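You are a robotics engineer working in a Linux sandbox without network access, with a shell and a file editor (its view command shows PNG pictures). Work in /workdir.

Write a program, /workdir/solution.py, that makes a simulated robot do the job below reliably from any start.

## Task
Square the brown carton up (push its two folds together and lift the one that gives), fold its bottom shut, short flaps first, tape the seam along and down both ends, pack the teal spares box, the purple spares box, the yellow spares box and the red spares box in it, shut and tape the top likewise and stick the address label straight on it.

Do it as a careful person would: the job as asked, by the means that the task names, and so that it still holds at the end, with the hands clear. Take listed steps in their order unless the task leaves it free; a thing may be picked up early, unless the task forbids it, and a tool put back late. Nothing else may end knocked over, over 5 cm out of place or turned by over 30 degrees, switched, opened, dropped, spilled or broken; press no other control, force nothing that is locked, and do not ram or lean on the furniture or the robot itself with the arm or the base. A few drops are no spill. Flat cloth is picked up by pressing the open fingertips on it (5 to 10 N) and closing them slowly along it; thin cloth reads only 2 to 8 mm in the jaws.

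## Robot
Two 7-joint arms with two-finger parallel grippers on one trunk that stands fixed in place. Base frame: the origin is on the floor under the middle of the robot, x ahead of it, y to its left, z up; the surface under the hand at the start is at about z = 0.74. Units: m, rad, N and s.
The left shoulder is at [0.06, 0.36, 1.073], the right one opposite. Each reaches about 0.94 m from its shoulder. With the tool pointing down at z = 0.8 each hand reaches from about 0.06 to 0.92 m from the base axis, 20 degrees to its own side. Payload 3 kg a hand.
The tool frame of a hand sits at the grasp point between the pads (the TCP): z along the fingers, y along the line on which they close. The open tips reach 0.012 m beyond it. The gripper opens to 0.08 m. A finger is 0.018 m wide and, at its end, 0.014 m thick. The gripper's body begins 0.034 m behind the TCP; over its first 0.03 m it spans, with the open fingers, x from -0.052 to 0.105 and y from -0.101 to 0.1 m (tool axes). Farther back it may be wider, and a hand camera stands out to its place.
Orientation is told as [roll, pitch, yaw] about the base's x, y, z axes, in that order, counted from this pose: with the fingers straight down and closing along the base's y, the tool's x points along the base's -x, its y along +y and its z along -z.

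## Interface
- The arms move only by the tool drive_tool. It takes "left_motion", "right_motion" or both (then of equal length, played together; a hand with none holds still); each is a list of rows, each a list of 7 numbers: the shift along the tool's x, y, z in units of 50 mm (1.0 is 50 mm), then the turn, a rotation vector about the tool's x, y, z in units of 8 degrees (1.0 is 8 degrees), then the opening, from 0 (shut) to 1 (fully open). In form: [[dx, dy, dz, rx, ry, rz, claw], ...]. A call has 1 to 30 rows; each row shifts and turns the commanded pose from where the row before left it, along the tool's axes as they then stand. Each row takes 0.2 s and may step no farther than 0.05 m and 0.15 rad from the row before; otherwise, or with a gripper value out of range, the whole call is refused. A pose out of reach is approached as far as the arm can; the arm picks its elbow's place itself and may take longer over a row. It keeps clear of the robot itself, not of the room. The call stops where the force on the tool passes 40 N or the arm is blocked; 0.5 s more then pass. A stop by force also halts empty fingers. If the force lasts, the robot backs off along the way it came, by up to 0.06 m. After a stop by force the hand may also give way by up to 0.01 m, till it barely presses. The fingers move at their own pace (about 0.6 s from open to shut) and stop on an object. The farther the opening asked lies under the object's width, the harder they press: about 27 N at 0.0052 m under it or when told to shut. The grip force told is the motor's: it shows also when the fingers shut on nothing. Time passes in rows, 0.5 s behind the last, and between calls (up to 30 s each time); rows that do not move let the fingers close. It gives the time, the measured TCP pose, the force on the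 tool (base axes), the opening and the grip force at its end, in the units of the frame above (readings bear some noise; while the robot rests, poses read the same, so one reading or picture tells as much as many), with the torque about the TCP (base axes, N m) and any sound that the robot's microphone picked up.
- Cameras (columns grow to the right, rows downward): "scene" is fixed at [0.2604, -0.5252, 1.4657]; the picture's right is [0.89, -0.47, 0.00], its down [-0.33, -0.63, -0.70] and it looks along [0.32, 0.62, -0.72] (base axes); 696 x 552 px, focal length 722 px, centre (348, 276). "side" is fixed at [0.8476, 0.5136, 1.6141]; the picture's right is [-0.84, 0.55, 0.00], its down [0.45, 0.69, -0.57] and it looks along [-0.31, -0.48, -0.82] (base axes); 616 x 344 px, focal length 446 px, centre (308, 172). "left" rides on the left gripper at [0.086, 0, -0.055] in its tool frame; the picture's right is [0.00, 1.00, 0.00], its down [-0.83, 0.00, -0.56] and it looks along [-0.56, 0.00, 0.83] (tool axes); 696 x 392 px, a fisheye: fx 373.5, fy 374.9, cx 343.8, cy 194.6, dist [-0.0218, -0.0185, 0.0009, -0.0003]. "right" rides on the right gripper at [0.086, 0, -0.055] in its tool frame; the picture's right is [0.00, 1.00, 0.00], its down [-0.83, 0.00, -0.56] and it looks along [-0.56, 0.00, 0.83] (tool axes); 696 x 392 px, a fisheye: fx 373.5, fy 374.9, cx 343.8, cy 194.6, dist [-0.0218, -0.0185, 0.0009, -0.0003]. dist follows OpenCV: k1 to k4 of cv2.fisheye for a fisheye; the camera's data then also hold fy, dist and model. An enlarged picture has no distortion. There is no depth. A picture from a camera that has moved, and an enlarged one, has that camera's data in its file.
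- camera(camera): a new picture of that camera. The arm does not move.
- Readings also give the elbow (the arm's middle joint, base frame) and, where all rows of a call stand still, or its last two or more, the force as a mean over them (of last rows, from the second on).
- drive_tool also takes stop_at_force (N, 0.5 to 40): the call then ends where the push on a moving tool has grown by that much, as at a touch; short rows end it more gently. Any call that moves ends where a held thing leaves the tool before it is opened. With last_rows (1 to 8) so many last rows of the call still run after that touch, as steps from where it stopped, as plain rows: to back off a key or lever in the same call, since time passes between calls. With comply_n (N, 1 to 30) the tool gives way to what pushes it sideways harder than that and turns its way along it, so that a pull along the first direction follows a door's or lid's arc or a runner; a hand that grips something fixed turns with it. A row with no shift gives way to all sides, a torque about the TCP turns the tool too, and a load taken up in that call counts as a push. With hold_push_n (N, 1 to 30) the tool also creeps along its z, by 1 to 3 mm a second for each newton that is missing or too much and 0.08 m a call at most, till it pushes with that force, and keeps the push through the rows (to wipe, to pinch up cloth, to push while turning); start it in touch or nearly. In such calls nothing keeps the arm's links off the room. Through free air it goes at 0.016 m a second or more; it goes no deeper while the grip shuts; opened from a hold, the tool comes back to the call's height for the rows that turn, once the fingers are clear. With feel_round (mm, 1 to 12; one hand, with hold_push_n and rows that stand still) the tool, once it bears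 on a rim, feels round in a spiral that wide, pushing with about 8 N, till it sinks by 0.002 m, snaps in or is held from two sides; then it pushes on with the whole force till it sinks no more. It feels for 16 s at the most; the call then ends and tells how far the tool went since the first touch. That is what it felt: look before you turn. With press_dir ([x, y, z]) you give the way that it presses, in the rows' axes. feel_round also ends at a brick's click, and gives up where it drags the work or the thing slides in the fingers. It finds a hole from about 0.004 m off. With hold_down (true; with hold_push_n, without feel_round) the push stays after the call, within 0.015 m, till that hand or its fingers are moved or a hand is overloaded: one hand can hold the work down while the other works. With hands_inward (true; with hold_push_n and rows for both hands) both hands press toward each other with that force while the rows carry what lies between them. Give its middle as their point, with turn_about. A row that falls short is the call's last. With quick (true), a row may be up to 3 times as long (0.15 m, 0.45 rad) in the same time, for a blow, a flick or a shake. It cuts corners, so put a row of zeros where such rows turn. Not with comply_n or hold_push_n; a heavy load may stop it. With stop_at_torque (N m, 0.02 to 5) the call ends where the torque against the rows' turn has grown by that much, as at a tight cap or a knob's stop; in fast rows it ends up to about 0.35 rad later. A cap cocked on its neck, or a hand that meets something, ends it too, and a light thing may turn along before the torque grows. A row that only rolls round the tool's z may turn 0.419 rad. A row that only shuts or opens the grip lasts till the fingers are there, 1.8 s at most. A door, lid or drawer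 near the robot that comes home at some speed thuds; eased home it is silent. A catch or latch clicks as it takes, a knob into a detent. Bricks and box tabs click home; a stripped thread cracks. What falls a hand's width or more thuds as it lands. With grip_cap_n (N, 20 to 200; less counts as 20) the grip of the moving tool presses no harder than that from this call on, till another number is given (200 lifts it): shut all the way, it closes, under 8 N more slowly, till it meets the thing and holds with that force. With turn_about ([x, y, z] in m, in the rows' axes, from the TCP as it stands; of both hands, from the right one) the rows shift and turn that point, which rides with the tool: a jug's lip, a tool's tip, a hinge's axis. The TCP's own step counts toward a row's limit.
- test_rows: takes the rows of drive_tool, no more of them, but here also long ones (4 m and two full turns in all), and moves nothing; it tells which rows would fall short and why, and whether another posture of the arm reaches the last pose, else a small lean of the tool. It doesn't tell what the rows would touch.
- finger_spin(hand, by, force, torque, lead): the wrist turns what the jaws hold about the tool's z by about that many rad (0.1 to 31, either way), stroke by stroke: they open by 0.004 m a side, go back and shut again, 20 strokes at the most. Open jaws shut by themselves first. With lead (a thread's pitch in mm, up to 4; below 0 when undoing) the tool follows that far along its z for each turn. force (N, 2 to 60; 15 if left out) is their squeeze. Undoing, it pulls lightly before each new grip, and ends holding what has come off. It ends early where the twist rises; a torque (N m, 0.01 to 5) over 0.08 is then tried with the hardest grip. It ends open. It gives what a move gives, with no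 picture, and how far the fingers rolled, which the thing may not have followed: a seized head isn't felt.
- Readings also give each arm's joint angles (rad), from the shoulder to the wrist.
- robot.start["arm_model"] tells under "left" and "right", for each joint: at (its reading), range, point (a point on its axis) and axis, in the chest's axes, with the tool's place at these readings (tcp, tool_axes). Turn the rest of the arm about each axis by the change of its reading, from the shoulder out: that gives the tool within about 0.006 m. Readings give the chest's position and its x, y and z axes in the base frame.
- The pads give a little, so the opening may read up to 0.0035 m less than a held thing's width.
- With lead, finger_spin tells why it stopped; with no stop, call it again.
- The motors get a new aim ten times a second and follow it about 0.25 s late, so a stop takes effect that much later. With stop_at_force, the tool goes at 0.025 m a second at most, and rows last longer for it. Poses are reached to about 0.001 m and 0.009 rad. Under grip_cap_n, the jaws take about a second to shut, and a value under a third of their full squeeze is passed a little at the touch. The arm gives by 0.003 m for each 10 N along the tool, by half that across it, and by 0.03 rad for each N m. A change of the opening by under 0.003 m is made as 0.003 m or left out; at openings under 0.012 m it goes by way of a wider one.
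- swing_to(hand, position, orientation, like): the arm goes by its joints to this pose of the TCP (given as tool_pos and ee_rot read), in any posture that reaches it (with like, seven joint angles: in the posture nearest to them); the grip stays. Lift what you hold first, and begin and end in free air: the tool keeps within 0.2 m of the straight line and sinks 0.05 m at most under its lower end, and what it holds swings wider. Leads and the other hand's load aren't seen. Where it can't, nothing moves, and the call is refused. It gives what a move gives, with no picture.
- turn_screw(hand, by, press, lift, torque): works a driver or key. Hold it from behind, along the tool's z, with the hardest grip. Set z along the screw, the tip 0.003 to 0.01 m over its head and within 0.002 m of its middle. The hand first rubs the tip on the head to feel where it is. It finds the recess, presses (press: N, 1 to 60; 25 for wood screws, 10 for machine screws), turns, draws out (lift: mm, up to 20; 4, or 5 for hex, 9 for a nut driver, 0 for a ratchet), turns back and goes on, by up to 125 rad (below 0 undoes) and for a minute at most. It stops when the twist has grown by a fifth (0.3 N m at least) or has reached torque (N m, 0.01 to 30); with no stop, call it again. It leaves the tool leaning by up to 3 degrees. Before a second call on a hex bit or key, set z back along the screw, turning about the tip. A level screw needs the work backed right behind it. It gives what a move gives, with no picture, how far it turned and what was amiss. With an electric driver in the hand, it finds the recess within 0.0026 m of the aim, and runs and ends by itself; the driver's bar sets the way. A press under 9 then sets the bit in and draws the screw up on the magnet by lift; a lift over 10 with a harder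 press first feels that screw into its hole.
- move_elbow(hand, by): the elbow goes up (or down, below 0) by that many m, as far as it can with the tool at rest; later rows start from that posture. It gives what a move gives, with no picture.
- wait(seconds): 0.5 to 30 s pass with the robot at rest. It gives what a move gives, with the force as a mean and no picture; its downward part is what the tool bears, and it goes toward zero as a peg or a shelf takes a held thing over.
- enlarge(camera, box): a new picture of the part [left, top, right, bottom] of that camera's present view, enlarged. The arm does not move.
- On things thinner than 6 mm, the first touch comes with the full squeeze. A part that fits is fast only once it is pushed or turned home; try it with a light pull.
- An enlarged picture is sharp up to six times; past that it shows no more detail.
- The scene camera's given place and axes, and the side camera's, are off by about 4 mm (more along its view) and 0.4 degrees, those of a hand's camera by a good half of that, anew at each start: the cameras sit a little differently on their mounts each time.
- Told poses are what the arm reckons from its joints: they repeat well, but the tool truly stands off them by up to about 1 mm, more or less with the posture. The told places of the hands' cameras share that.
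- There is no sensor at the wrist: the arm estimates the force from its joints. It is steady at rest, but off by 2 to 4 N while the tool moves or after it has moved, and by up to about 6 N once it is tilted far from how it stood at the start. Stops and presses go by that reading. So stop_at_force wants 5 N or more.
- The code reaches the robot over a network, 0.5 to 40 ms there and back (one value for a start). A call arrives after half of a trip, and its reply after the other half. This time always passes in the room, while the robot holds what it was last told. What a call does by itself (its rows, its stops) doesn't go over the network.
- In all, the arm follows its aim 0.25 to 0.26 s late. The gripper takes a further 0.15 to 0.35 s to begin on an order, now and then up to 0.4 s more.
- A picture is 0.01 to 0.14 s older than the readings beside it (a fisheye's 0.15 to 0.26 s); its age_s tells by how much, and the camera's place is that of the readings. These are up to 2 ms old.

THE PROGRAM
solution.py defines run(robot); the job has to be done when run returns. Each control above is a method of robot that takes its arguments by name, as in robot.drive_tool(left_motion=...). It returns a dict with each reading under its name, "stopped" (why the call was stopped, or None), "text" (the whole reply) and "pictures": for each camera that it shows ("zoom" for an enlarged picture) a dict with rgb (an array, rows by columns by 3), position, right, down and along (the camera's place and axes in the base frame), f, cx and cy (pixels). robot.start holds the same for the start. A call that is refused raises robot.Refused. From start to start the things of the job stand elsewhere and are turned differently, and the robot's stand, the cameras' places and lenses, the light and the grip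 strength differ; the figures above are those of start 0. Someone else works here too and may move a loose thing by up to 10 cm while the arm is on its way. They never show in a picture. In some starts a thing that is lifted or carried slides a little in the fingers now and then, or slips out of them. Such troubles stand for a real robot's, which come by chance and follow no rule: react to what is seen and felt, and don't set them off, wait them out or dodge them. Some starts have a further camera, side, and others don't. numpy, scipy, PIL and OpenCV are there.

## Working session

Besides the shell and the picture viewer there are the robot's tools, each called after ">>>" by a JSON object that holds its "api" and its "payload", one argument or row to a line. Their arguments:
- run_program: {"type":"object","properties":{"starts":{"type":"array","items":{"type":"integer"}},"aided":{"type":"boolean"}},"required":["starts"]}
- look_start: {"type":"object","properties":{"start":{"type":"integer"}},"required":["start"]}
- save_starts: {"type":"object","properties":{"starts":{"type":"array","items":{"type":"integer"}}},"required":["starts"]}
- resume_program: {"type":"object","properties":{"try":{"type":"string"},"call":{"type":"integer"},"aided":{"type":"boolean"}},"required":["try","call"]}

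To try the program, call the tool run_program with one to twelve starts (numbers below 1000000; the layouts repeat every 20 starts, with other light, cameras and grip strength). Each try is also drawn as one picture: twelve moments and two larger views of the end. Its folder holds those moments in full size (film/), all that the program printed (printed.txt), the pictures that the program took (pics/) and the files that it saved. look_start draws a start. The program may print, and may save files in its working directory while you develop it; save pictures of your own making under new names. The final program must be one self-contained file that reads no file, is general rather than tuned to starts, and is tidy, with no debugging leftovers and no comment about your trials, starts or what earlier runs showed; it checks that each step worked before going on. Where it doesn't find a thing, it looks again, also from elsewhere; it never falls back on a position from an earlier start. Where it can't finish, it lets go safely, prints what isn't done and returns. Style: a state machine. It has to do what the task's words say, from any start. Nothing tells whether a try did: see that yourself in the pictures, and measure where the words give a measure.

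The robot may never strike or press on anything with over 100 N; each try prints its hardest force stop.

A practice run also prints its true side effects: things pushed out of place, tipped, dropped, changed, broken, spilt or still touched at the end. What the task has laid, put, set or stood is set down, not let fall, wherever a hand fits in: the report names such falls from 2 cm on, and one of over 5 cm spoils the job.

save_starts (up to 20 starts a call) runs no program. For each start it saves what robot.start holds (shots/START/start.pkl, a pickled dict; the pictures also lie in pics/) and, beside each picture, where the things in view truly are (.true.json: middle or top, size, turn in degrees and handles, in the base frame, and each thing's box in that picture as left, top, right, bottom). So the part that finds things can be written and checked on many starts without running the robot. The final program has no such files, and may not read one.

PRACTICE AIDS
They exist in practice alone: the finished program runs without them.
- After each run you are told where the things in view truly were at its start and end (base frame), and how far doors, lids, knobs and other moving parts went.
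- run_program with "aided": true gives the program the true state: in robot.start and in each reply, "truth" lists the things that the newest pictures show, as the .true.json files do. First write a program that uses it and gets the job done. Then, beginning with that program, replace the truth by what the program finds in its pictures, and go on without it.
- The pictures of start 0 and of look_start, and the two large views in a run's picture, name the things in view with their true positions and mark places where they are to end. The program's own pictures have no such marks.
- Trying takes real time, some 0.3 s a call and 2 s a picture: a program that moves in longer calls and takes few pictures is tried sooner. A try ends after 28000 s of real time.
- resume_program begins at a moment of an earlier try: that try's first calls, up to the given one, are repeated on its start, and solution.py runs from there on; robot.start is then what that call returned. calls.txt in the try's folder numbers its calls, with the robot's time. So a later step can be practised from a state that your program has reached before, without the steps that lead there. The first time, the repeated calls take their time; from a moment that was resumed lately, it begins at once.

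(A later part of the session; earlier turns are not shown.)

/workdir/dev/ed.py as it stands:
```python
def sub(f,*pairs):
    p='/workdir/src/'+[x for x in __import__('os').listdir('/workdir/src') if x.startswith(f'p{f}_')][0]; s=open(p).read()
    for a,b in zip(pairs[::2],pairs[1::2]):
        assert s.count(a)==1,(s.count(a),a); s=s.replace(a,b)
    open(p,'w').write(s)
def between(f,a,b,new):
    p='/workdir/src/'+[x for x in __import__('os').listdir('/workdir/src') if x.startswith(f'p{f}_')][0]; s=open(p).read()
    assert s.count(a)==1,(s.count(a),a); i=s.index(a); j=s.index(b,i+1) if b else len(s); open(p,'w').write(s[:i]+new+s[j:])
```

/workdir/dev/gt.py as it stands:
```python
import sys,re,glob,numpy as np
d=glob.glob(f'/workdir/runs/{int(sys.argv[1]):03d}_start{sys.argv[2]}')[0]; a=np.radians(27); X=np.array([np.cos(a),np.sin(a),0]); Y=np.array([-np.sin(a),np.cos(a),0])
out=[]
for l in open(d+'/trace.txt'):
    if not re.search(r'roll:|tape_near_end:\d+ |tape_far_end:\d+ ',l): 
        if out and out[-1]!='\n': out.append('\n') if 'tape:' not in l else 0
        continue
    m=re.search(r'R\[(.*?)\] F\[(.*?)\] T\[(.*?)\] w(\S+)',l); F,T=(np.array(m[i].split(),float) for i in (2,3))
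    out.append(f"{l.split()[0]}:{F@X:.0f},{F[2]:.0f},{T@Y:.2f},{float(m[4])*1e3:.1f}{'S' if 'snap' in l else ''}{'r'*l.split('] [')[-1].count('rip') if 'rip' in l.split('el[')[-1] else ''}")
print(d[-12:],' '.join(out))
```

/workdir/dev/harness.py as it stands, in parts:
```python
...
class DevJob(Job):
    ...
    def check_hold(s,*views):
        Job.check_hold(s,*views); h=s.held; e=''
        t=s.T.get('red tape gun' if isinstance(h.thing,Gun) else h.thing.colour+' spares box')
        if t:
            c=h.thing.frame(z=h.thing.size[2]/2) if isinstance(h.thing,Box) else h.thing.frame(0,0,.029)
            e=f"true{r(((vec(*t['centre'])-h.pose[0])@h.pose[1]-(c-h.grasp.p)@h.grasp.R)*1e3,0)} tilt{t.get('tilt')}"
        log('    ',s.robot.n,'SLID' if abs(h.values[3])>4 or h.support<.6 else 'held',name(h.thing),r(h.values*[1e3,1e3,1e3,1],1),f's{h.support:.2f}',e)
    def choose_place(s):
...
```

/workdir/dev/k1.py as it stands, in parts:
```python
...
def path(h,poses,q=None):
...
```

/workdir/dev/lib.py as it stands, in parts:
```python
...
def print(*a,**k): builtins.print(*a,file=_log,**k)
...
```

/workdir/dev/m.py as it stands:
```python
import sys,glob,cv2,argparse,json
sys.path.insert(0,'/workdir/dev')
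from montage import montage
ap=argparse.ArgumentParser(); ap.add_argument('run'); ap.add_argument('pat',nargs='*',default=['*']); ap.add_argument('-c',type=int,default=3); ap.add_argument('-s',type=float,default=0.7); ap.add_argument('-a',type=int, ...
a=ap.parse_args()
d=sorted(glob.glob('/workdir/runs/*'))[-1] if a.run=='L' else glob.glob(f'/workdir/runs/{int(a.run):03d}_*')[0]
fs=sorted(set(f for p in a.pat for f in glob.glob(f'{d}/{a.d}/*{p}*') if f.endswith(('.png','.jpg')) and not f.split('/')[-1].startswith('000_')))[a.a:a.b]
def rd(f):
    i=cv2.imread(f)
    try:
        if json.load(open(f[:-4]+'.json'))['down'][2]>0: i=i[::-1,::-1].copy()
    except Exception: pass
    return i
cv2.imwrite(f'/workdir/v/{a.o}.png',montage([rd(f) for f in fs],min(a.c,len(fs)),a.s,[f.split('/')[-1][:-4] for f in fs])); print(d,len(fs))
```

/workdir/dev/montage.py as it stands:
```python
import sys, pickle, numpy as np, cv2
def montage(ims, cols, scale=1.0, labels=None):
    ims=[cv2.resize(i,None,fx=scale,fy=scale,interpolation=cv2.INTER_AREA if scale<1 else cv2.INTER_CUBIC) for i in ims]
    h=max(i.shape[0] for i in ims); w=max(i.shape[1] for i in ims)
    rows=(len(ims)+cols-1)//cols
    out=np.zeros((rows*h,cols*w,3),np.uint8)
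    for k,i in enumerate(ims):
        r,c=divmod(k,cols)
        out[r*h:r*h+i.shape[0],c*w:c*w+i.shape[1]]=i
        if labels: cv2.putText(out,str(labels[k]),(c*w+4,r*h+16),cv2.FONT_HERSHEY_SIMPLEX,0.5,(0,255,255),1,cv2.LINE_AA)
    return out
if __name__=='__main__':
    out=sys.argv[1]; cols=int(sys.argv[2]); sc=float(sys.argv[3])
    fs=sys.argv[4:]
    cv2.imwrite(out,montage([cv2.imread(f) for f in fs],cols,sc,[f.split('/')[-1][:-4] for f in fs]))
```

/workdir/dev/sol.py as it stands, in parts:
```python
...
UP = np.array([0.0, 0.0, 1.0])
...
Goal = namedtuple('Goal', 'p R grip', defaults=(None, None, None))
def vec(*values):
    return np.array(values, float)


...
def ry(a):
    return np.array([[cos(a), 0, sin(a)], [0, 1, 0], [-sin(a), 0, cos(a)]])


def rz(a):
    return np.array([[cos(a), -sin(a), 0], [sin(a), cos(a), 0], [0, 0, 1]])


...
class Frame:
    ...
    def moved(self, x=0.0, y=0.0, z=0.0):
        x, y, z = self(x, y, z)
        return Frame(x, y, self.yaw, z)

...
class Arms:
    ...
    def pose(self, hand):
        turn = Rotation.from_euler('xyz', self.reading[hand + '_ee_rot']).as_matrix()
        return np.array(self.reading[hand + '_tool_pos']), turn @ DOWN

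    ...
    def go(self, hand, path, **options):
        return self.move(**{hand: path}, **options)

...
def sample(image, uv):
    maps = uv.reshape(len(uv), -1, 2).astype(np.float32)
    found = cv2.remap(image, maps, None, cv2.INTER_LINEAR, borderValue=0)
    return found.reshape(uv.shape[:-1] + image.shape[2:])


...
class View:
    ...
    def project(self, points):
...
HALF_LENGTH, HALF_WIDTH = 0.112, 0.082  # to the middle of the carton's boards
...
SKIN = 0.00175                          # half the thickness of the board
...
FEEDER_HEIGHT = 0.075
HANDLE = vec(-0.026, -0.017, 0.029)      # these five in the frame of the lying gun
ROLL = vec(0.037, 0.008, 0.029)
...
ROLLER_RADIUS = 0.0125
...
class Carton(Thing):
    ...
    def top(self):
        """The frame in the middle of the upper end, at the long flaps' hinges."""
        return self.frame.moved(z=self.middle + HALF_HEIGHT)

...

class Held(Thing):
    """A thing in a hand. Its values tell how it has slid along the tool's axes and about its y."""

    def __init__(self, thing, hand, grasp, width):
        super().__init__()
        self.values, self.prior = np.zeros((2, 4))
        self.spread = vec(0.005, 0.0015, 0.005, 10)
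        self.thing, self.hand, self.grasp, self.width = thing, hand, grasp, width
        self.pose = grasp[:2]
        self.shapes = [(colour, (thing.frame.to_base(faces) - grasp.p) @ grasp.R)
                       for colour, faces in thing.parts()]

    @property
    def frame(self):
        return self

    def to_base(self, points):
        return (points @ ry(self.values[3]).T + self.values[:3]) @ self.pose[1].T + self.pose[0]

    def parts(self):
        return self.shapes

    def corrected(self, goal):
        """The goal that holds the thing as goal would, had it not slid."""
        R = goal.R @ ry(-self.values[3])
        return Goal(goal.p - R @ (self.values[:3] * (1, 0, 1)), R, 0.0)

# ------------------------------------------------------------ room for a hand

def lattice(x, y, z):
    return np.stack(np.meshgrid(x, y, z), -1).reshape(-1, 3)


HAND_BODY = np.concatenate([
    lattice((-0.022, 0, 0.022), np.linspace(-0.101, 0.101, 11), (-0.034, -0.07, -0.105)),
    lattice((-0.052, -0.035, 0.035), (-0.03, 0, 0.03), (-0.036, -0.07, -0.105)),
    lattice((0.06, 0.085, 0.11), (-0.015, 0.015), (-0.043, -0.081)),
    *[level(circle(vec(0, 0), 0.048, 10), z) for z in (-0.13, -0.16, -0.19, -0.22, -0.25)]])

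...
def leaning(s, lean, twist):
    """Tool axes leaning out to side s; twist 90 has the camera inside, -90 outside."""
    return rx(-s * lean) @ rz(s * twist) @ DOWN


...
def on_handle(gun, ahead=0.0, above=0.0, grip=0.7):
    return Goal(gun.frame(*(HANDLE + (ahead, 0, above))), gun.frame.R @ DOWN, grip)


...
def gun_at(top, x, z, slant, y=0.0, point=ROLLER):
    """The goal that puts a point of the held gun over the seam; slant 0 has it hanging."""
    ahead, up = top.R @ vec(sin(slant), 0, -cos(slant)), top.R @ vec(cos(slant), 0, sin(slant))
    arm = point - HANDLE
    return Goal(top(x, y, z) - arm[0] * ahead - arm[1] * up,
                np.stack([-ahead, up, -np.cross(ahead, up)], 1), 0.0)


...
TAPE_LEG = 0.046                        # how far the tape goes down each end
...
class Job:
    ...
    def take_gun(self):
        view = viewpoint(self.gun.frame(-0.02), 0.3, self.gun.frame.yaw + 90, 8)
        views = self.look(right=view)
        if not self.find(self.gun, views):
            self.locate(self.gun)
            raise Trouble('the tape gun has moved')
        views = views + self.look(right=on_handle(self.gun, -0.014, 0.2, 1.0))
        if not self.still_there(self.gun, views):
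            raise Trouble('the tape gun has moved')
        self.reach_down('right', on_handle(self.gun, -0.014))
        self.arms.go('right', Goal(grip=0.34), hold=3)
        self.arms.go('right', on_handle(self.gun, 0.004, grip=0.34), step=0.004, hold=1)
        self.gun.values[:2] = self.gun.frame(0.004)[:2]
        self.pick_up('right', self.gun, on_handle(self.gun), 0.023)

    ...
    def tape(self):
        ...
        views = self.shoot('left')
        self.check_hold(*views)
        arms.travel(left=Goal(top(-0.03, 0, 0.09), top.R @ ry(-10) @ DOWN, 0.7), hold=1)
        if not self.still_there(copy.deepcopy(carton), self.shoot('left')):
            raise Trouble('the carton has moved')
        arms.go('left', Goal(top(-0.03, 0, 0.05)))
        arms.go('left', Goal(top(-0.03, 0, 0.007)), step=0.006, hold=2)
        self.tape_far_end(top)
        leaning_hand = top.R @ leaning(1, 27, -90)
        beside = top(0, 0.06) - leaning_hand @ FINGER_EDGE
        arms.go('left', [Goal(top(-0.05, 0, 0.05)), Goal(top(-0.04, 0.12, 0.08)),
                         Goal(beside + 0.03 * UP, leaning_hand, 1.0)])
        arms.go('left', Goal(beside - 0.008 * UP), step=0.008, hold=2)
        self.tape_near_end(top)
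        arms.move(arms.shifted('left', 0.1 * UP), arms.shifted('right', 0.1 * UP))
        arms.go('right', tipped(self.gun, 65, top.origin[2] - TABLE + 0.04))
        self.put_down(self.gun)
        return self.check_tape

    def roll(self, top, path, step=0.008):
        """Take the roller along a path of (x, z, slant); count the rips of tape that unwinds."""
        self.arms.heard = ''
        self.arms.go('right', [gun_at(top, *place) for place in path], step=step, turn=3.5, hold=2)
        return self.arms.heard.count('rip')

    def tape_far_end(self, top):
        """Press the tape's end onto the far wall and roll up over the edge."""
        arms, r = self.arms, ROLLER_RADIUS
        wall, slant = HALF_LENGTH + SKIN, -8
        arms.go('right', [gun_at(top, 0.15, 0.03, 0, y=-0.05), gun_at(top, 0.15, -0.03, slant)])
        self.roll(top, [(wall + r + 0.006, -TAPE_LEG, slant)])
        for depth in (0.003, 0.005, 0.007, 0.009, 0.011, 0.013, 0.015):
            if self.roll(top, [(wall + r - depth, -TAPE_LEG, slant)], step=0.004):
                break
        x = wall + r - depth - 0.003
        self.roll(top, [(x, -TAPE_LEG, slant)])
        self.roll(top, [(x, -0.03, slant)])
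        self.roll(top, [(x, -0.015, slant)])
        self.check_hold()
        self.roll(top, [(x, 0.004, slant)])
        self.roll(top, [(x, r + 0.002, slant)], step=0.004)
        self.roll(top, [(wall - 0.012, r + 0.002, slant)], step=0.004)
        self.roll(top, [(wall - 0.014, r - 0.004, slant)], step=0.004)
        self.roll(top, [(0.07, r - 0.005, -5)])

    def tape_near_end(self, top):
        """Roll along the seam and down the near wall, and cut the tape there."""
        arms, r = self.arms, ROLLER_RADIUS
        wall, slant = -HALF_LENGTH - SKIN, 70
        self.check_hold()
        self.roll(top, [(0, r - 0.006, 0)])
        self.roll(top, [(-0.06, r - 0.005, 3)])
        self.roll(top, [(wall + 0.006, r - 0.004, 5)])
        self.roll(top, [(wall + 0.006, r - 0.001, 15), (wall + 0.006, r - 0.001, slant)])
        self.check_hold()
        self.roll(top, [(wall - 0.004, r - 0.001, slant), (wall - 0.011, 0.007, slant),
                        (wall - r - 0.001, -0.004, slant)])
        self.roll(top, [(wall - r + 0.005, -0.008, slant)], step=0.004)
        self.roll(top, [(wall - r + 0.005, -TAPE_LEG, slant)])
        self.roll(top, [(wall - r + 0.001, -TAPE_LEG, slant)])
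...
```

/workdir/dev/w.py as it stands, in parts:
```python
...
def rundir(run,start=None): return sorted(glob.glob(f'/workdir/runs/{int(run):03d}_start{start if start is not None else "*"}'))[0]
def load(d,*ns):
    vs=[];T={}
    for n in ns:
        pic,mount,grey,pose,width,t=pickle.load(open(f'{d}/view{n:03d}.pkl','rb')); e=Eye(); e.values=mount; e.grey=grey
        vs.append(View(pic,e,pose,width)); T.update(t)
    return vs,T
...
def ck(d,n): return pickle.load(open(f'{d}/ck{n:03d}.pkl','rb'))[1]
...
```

View /workdir/v/m.png

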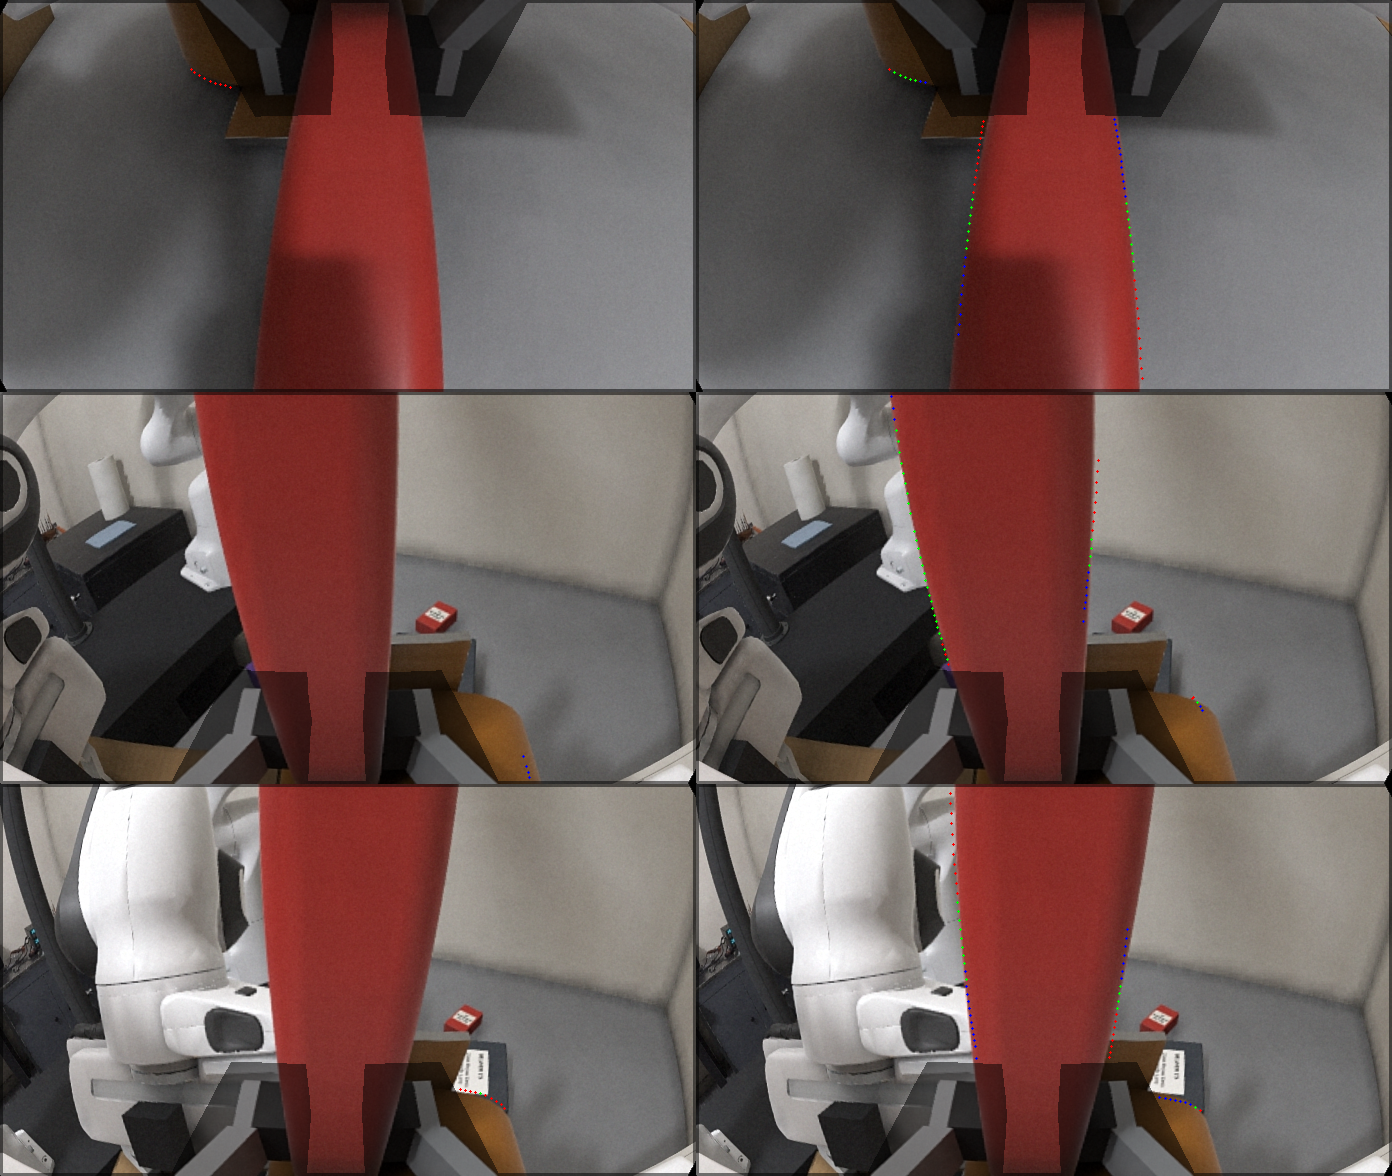

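```bash
cd /workdir; python3 - <<'E'
import sys; sys.path.insert(0,'dev')
from ed import *
sub(3,"HANDLE = vec(-0.026,","HANDLE = vec(-0.028,")
between(3,"\n\n\nclass Held(Thing):",None,'''

class Held(Thing):
    """A thing in a hand.

    Its values tell how it has slid along the tool's axes, turned about the
    tool's y, and sprung about its z.
    """

    def __init__(self, thing, hand, grasp, width):
        super().__init__()
        self.values, self.prior = np.zeros((2, 5))
        self.spread = vec(0.005, 0.001, 0.005, 10, 3)
        self.thing, self.hand, self.grasp, self.width = thing, hand, grasp, width
        self.pose = grasp[:2]
        self.shapes = [(colour, (thing.frame.to_base(faces) - grasp.p) @ grasp.R)
                       for colour, faces in thing.parts()]

    @property
    def frame(self):
        return self

    def to_base(self, points):
        in_tool = points @ (ry(self.values[3]) @ rz(self.values[4])).T + self.values[:3]
        return in_tool @ self.pose[1].T + self.pose[0]

    def parts(self):
        return self.shapes

    def slid(self, distance=0.003, angle=3):
        return abs(self.values[:3]).max() > distance or abs(self.values[3]) > angle

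    def corrected(self, goal):
        """The goal that holds the thing as goal would, had it not slid."""
        x, _, z, turn, _ = self.values * self.slid()
        R = goal.R @ ry(-turn)
        return Goal(goal.p - R @ vec(x, 0, z), R, 0.0)
''')
sub(5,"self.gun, -0.014, 0.2, 1.0)","self.gun, -0.012, 0.2, 1.0)","on_handle(self.gun, -0.014))","on_handle(self.gun, -0.012))",
"on_handle(self.gun, 0.004, grip=0.34)","on_handle(self.gun, 0.005, grip=0.34)","self.gun.frame(0.004)[:2]","self.gun.frame(0.005)[:2]",
"leaning(1, 27, -90)\n        beside = top(0, 0.06)","leaning(1, 34, -90)\n        beside = top(0, 0.067)")
between(5,"    def roll(self, top, path","        arms.heard = ''\n        for depth in (-0.006",'''    def roll(self, top, path, step=0.008):
        """Take the roller along a path of (x, z, slant); count the rips of tape that unwinds."""
        self.arms.heard = ''
        self.arms.go('right', [self.held.corrected(gun_at(top, *place)) for place in path],
                     step=step, turn=3.5, hold=2)
        return self.arms.heard.count('rip')

    def tape_far_end(self, top):
        """Press the tape's end onto the far wall and roll up over the edge."""
        arms, r = self.arms, ROLLER_RADIUS
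        wall, slant = HALF_LENGTH + SKIN, 5
        arms.go('right', [gun_at(top, 0.15, 0.03, 0, y=-0.05), gun_at(top, 0.15, -0.03, slant)])
        self.roll(top, [(wall + r + 0.006, -TAPE_LEG, slant)])
        for depth in (0.003, 0.005, 0.007, 0.009, 0.011, 0.013, 0.015):
            if self.roll(top, [(wall + r - depth, -TAPE_LEG, slant)], step=0.004):
                break
        x = wall + r - depth - 0.004
        self.roll(top, [(x, -TAPE_LEG, slant)])
        self.roll(top, [(x, -0.03, slant)])
        self.roll(top, [(x, -0.015, slant)])
        self.check_hold()
        self.roll(top, [(x, 0.004, slant)])
        self.roll(top, [(x, r + 0.002, slant)], step=0.004)
        self.roll(top, [(wall - 0.012, r + 0.002, slant)], step=0.004)
        self.roll(top, [(wall - 0.014, r - 0.005, slant)], step=0.004)
        self.roll(top, [(0.07, r - 0.005, slant)])

    def tape_near_end(self, top):
        """Roll along the seam and down the near wall, and cut the tape there."""
        arms, r = self.arms, ROLLER_RADIUS
        wall, slant = -HALF_LENGTH - SKIN, 72
        self.check_hold()
        self.roll(top, [(0, r - 0.005, 5)])
        self.roll(top, [(-0.06, r - 0.005, 5)])
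        self.roll(top, [(wall + 0.006, r - 0.005, 5)])
        self.roll(top, [(wall + 0.006, r - 0.001, 15), (wall + 0.006, r - 0.001, slant)])
        self.check_hold()
        self.roll(top, [(wall - 0.004, r - 0.001, slant), (wall - 0.011, 0.007, slant),
                        (wall - r - 0.001, -0.004, slant)])
        self.roll(top, [(wall - r + 0.005, -0.008, slant)], step=0.004)
        self.roll(top, [(wall - r + 0.005, -TAPE_LEG, slant)])
        self.check_hold()
        self.roll(top, [(wall - r + 0.001, -TAPE_LEG, slant)])
''')
s=open('dev/harness.py').read().replace("r(h.values*[1e3,1e3,1e3,1],1)","r(h.values*[1e3,1e3,1e3,1,1],1)").replace("'SLID' if abs(h.values[3])>4 or h.support<.6","'SLID' if h.slid() or h.support<.6"); open('dev/harness.py','w').write(s)
E
dev/S "ck='/workdir/runs/082_start9/ck117.pkl',until='lay_down'"
```

```text
(no output)
```

>>> {"api": "resume_program", "payload": {
  "try": "082_start9",
  "call": 117,
  "aided": true
}}

```text
start 9: the program ran to its end; ended at 447 s after 78 calls; force stops 0; side effects: none; picture: runs/086_start9/film.png
truly, at the start (base frame, m): brown carton middle [0.483, -0.061, 0.742], turned -90.0 degrees; teal spares box middle [0.356, 0.342, 0.76], turned -24.0 degrees; brown carton inside top [0.439, -0.061, 0.823], turned -90.0 degrees; purple spares box middle [0.37, 0.115, 0.761], turned -103.0 degrees; yellow spares box middle [0.443, 0.244, 0.756], turned 66.0 degrees; red spares box middle [0.545, 0.331, 0.752], turned 161.0 degrees; address label middle [0.556, 0.165, 0.815], turned -78.0 degrees; brown carton back wall middle [0.482, -0.221, 0.751], turned to 178.0 degrees (shut 90.0, open 0.0); brown carton back top flap middle [0.574, -0.222, 0.751], turned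 to 0.0 degrees (shut 90.0, open 0.0); brown carton right wall middle [0.482, -0.251, 0.745], turned to 2.0 degrees (shut 90.0, open 0.0); brown carton back bottom flap middle [0.391, -0.221, 0.751], turned to 0.0 degrees (shut 90.0, open 0.0); brown carton left wall middle [0.484, -0.031, 0.748], turned to 2.0 degrees (shut 90.0, open 0.0); label feeder middle [0.582, 0.171, 0.777], turned -78.0 degrees; brown carton right top flap middle [0.57, -0.252, 0.745], turned to -0.0 degrees (shut 90.0, open 0.0); brown carton front top flap middle [0.575, -0.062, 0.742], turned to 0.0 degrees (shut 90.0, open 0.0); brown carton right bottom flap middle [0.395, -0.251, 0.745], turned to -0.0 degrees (shut 90.0, open 0.0)
truly, at the end (base frame, m): brown carton middle [0.447, -0.098, 0.871], turned -151.0 degrees; teal spares box middle [0.356, 0.342, 0.76], turned -24.0 degrees; brown carton inside top [0.486, -0.17, 0.916], turned -151.0 degrees; purple spares box middle [0.37, 0.115, 0.761], turned -103.0 degrees; yellow spares box middle [0.443, 0.244, 0.756], turned 66.0 degrees; red spares box middle [0.545, 0.331, 0.752], turned 161.0 degrees; address label middle [0.556, 0.165, 0.815], turned -78.0 degrees; brown carton back bottom flap middle [0.5, -0.209, 0.922], turned to 90.2 degrees (shut 90.0, open 0.0); brown carton back wall middle [0.52, -0.245, 0.871], turned to 92.4 degrees (shut 90.0, open 0.0); brown carton right bottom flap middle [0.421, -0.207, 0.918], turned to 90.0 degrees (shut 90.0, open 0.0); brown carton left bottom flap middle [0.545, -0.136, 0.914], turned to 95.8 degrees (shut 90.0, open 0.0); brown carton front bottom flap middle [0.466, -0.134, 0.922], turned to 90.2 degrees (shut 90.0, open 0.0); brown carton right wall middle [0.385,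 -0.225, 0.871], turned to 87.6 degrees (shut 90.0, open 0.0); brown carton left wall middle [0.582, -0.118, 0.871], turned to 87.6 degrees (shut 90.0, open 0.0); brown carton back top flap middle [0.519, -0.244, 0.78], turned to 1.0 degrees (shut 90.0, open 0.0); label feeder middle [0.582, 0.171, 0.777], turned -78.0 degrees
truly, parts that move: brown carton back wall turns from 90 (shut) to 0 (open) degrees: 178 at the start, 92.4 to 178 on the way, 92.4 at the end; brown carton back top flap turns from 90 (shut) to 0 (open) degrees: 0 at the start, 0 to 1.4 on the way, 1 at the end; brown carton right wall turns from 90 (shut) to 0 (open) degrees: 2 at the start, 2 to 87.6 on the way, 87.6 at the end; brown carton back bottom flap turns from 90 (shut) to 0 (open) degrees: 0 at the start, 0 to 90.3 on the way, 90.2 at the end; brown carton left wall turns from 90 (shut) to 0 (open) degrees: 2 at the start, 2 to 87.6 on the way, 87.6 at the end; brown carton right top flap turns from 90 (shut) to 0 (open) degrees: -0 at the start, -0 to -0 on the way, 0 at the end; brown carton front top flap turns from 90 (shut) to 0 (open) degrees: 0 at the start, 0 to 0.9 on the way, 0.9 at the end; brown carton right bottom flap turns from 90 (shut) to 0 (open) degrees: -0 at the start, -0 to 90.1 on the way, 90 at the end
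```

```bash
cd /workdir; dev/L | cut -c1-150; python3 dev/gt.py 86 9;  python3 dev/m.py 86 left right -a -2 -c 2 -s 1.0
```

```text
== /workdir/runs/086_start9
[117|303s] tape
     120 find Carton/So[0.483 -0.174] [29.0 4.0 88.0 88.0 51.0 54.0] s0.96 err[-0.3 -1.7] z0.871 yaw -152.0 fb=50 bb=52 rb=89 lb=96 bw=92 lw=88 rw=88 
     120 find Carton/So[0.483 -0.174] [29.0 4.0 88.0 88.0 85.0 86.0] s0.83 err[-0.3 -1.7] z0.871 yaw -152.0 fb=50 bb=52 rb=89 lb=96 bw=92 lw=88 rw=88 
     126 near Gun[0.545 -0.454] [13.9] s0.93 err[-1.2 0.4 0.9]
     132 held Gun [-0.0 0.1 1.0 0.8 1.6] s0.95 true[-0.0 -0.0 0.0] tilt0
     136 held Gun [1.9 0.5 1.4 1.7 0.1] s0.67 true[1.0 0.0 2.0] tilt92
     138 near Carton/So[0.486 -0.172] [28.0 1.0 88.0 89.0 53.0 55.0] s0.92 err[2.8 0.2] z0.871 yaw -152.0 bb=52 fb=50 rb=89 lb=96 rw=88 bw=92 lw=88
     150 held Gun [1.9 0.6 0.3 2.2 -2.8] s0.95 true[1.0 2.0 1.0] tilt92
     158 held Gun [1.9 0.5 0.6 1.9 0.2] s0.95 true[-1.0 1.0 1.0] tilt92
     163 SLID Gun [1.8 0.8 -0.3 3.0 -0.1] s0.95 true[-2.0 1.0 3.0] tilt91
     167 SLID Gun [1.8 0.8 0.3 3.2 2.9] s0.94 true[-2.0 -1.0 3.0] tilt91
    174 tape_near_end:1642 drive_tool ['snap']  
     179 SLID Gun [1.8 0.4 -0.2 5.5 0.2] s0.95 true[-1.0 1.0 3.0] tilt71
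[187|435s] check_tape
     190 find Carton/So[0.483 -0.173] [29.0 3.0 88.0 88.0 84.0 82.0] s0.93 err[-0.4 -1.2] z0.871 yaw -151.0 fb=90 bb=90 rb=90 lb=96 bw=92 lw=88 rw=88 
     190 find Carton/So[0.483 -0.173] [29.0 3.0 88.0 88.0 81.0 80.0] s0.93 err[-0.4 -1.2] z0.871 yaw -151.0 fb=90 bb=90 rb=90 lb=96 bw=92 lw=88 rw=88 
[195|447s] lay_down
END done 3 {} 447s
s/086_start9 141:0,-5,0.03,22.0 142:2,-3,-0.07,22.0 143:3,-5,-0.58,22.0 144:4,-6,-0.68,22.0 145:5,-5,-0.75,22.2 146:5,-6,-0.61,22.4r 147:5,-5,-0.68,22.4 148:3,-6,-0.79,22.6r 149:5,-7,-0.84,22.6r 151:1,-5,-0.17,22.4 152:-1,-7,-0.03,22.0 153:1,-5,-0.02,22.0 154:2,7,0.04,22.0r 155:2,8,0.07,22.0r 159:2,8,-0.11,22.0rr 160:3,8,0.00,22.0r 161:3,11,0.12,22.0r 162:-0,-3,-0.35,22.0r 164:-3,-3,0.37,22.0r 165:-7,-4,0.67,22.6 166:-4,-2,0.35,22.6r 168:1,-6,0.14,22.6 169:-3,-7,0.07,22.6 170:-3,-6,0.04,22.6 171:-1,-4,-0.18,22.6 172:-1,-5,-0.04,22.6 173:-2,-6,-0.00,22.6 174:-3,-6,0.26,22.6S 175:0,-5,0.16,22.6 

/workdir/runs/086_start9 2
```

View /workdir/v/m.png

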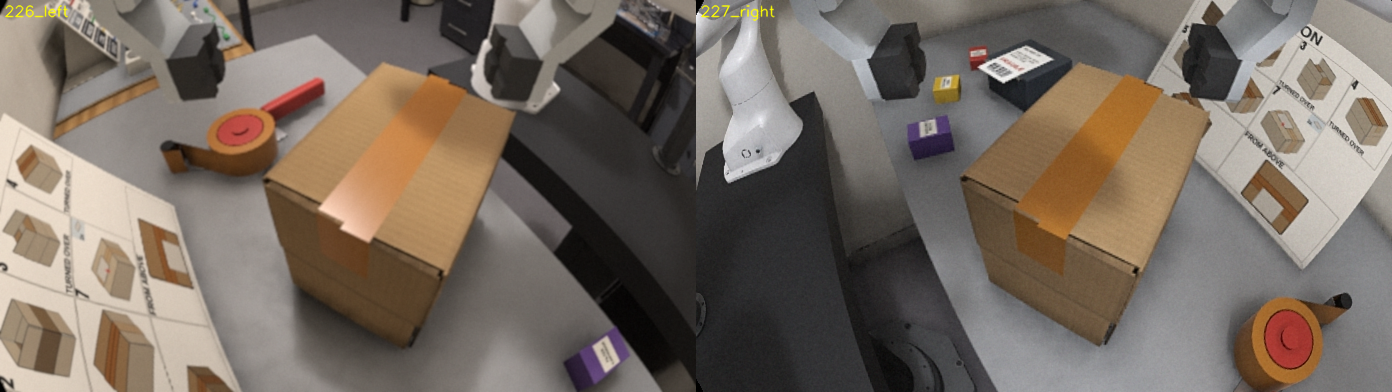

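```bash
cd /workdir; cat > dev/t_tape.py <<'E'
from w import *
import re,os
def stations(top):
    wall=HALF_LENGTH+SKIN
    S=[(top(wall,0,-d),top.R[:,0]) for d in (.045,.035,.025,.015)]+[(top(x),UP) for x in np.linspace(.1,-.1,9)]+[(top(-wall,0,-d),-top.R[:,0]) for d in (.015,.025,.035,.045)]
    return S
def run(d,n):
    c=ck(d,n)['carton']; top=c.top.moved(z=SKIN)
    ns=sorted(int(f[-7:-4]) for f in glob.glob(d+'/view*.pkl')); ns=[k for k in ns if k<=n][-4:]
    print(d[-12:],ns)
    for v in load(d,*ns)[0]:
        out=[]
        for p,nrm in stations(top):
            e=v.picture['position']-p
            if e@nrm<.25*np.linalg.norm(e): out.append('  .'); continue
            g=lambda ys: np.median(sample(v.saturation,v.project(p+np.array(ys)[:,None]*top.R[:,1])))
            out.append('%3d'%(100*(g(np.r_[-.016:-.004:5j,.004:.016:5j])-g(np.r_[-.05:-.032:5j,.032:.05:5j]))))
        print('  ',*out)
for a in sys.argv[1:]:
    r,s,n=a.split('/'); run(rundir(r,s),int(n))
E
cd dev; grep -h "\] lay_down\|\] stick_label" ../runs/082_start0/log.txt | head -3; python3 t_tape.py 84/9/186 86/9/195 82/0/$(grep -h "\] lay_down" ../runs/082_start0/log.txt | head -1 | tr -d '[' | cut -d'|' -f1)
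```

```text
[227|512s] lay_down
s/084_start9 [180, 181, 183, 184]
     .   .   .   .  38  33  17  -1 -18 -20 -12  -3   7   .   .   .   .
     .   .   .   .  50  52  50  49  47  45  46  50  53   .   .   .   .
    26   0   0   0 -12   4  16  22  25  26  28  33  42   .   .   .   .
     .   .   .   .  55  55  57  58  56  53  47  42  46  43  39  42  38
s/086_start9 [189, 190, 192, 193]
     .   .   .   .  40  32  17  -1 -18 -19 -13  -4   6   .   .   .   .
     .   .   .   .  50  53  49  49  46  45  46  51  51   .   .   .   .
    15  15  19  18 -14   2  14  20  24  24  27  32  38   .   .   .   .
     .   .   .   .  55  55  57  58  57  51  47  44  48  42  40  42  36
s/082_start0 [221, 222, 224, 225]
     .   .   .   .  41  33  12  -5 -19 -17  -8   1  10   .   .   .   .
     .   .   .   .  50  50  48  47  47  48  50  52  53   .   .   .   .
    18  18  21  21  -9   8  20  25  29  29  33  35  39   .   .   .   .
     .   .   .   .  53  53  57  58  57  52  47  43  47  43  39  41  36
```

```bash
cd /workdir; ls -d runs/078* runs/079*; tail -5 runs/079_start4/log.txt | cut -c1-150; python3 - <<'E'
import sys,glob,cv2,json
sys.path.insert(0,'/workdir/dev')
from montage import montage
fs=sorted(glob.glob('/workdir/runs/079_start4/pics/*.png'))[-6:]
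cv2.imwrite('/workdir/v/m.png',montage([cv2.imread(f) for f in fs],3,0.7,[f.split('/')[-1] for f in fs]))
E
```

```text
runs/078_start19
runs/079_start0
runs/079_start1
runs/079_start2
runs/079_start3
runs/079_start4
runs/079_start9
[391|905s] check_tape
     394 find Carton/Ss[0.533 -0.09] [28.0 0.0 90.0 90.0 83.0 83.0] s0.94 err[-0.1 0.5] z0.792 yaw 27.0 ft=90 bt=90 rt=90 lt=90 bw=91 rw=89 lw=89 rb=9
[401|918s] stick_label
[432|994s] finish
END done 7 {} 1006s
```

View /workdir/v/m.png

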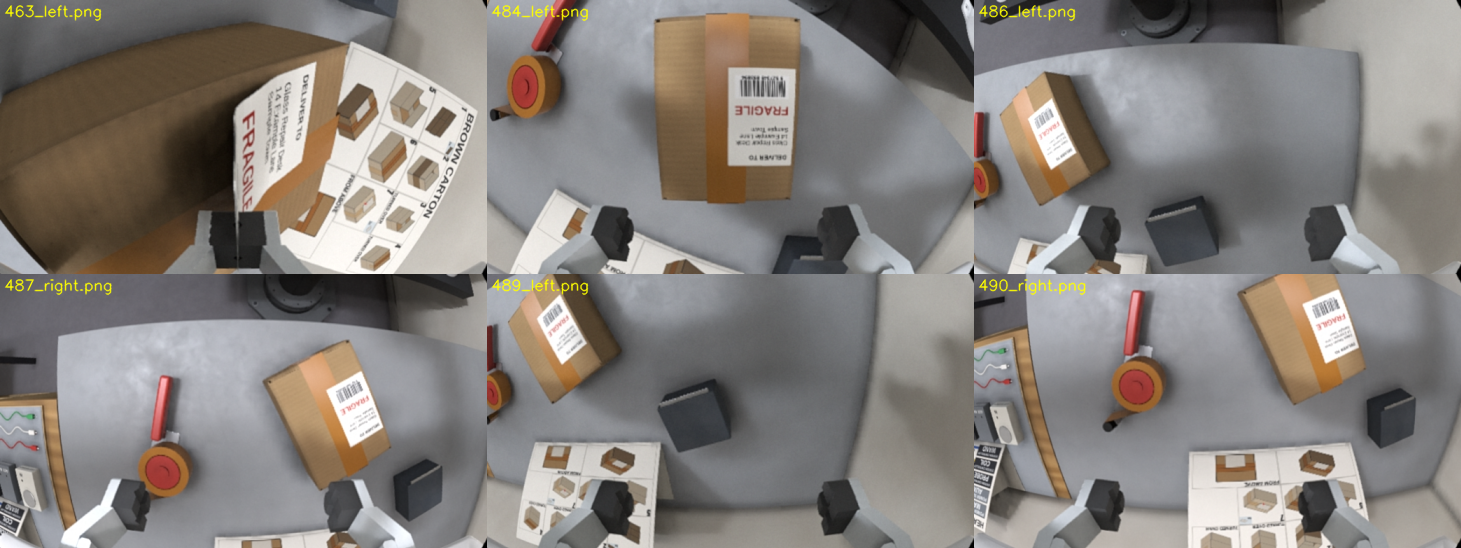

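```bash
cd /workdir; python3 - <<'E'
import sys,glob,cv2,json
sys.path.insert(0,'/workdir/dev')
from montage import montage
fs=sorted(glob.glob('/workdir/runs/079_start4/pics/*.png'))[-9:-6]
fs+=[f for f in sorted(glob.glob('/workdir/runs/079_start4/pics/*left.png')) if 335<int(f.split('/')[-1][:3])<356][-3:]
cv2.imwrite('/workdir/v/m.png',montage([cv2.imread(f) for f in fs],3,0.7,[f.split('/')[-1] for f in fs]))
E
```

```text
(no output)
```

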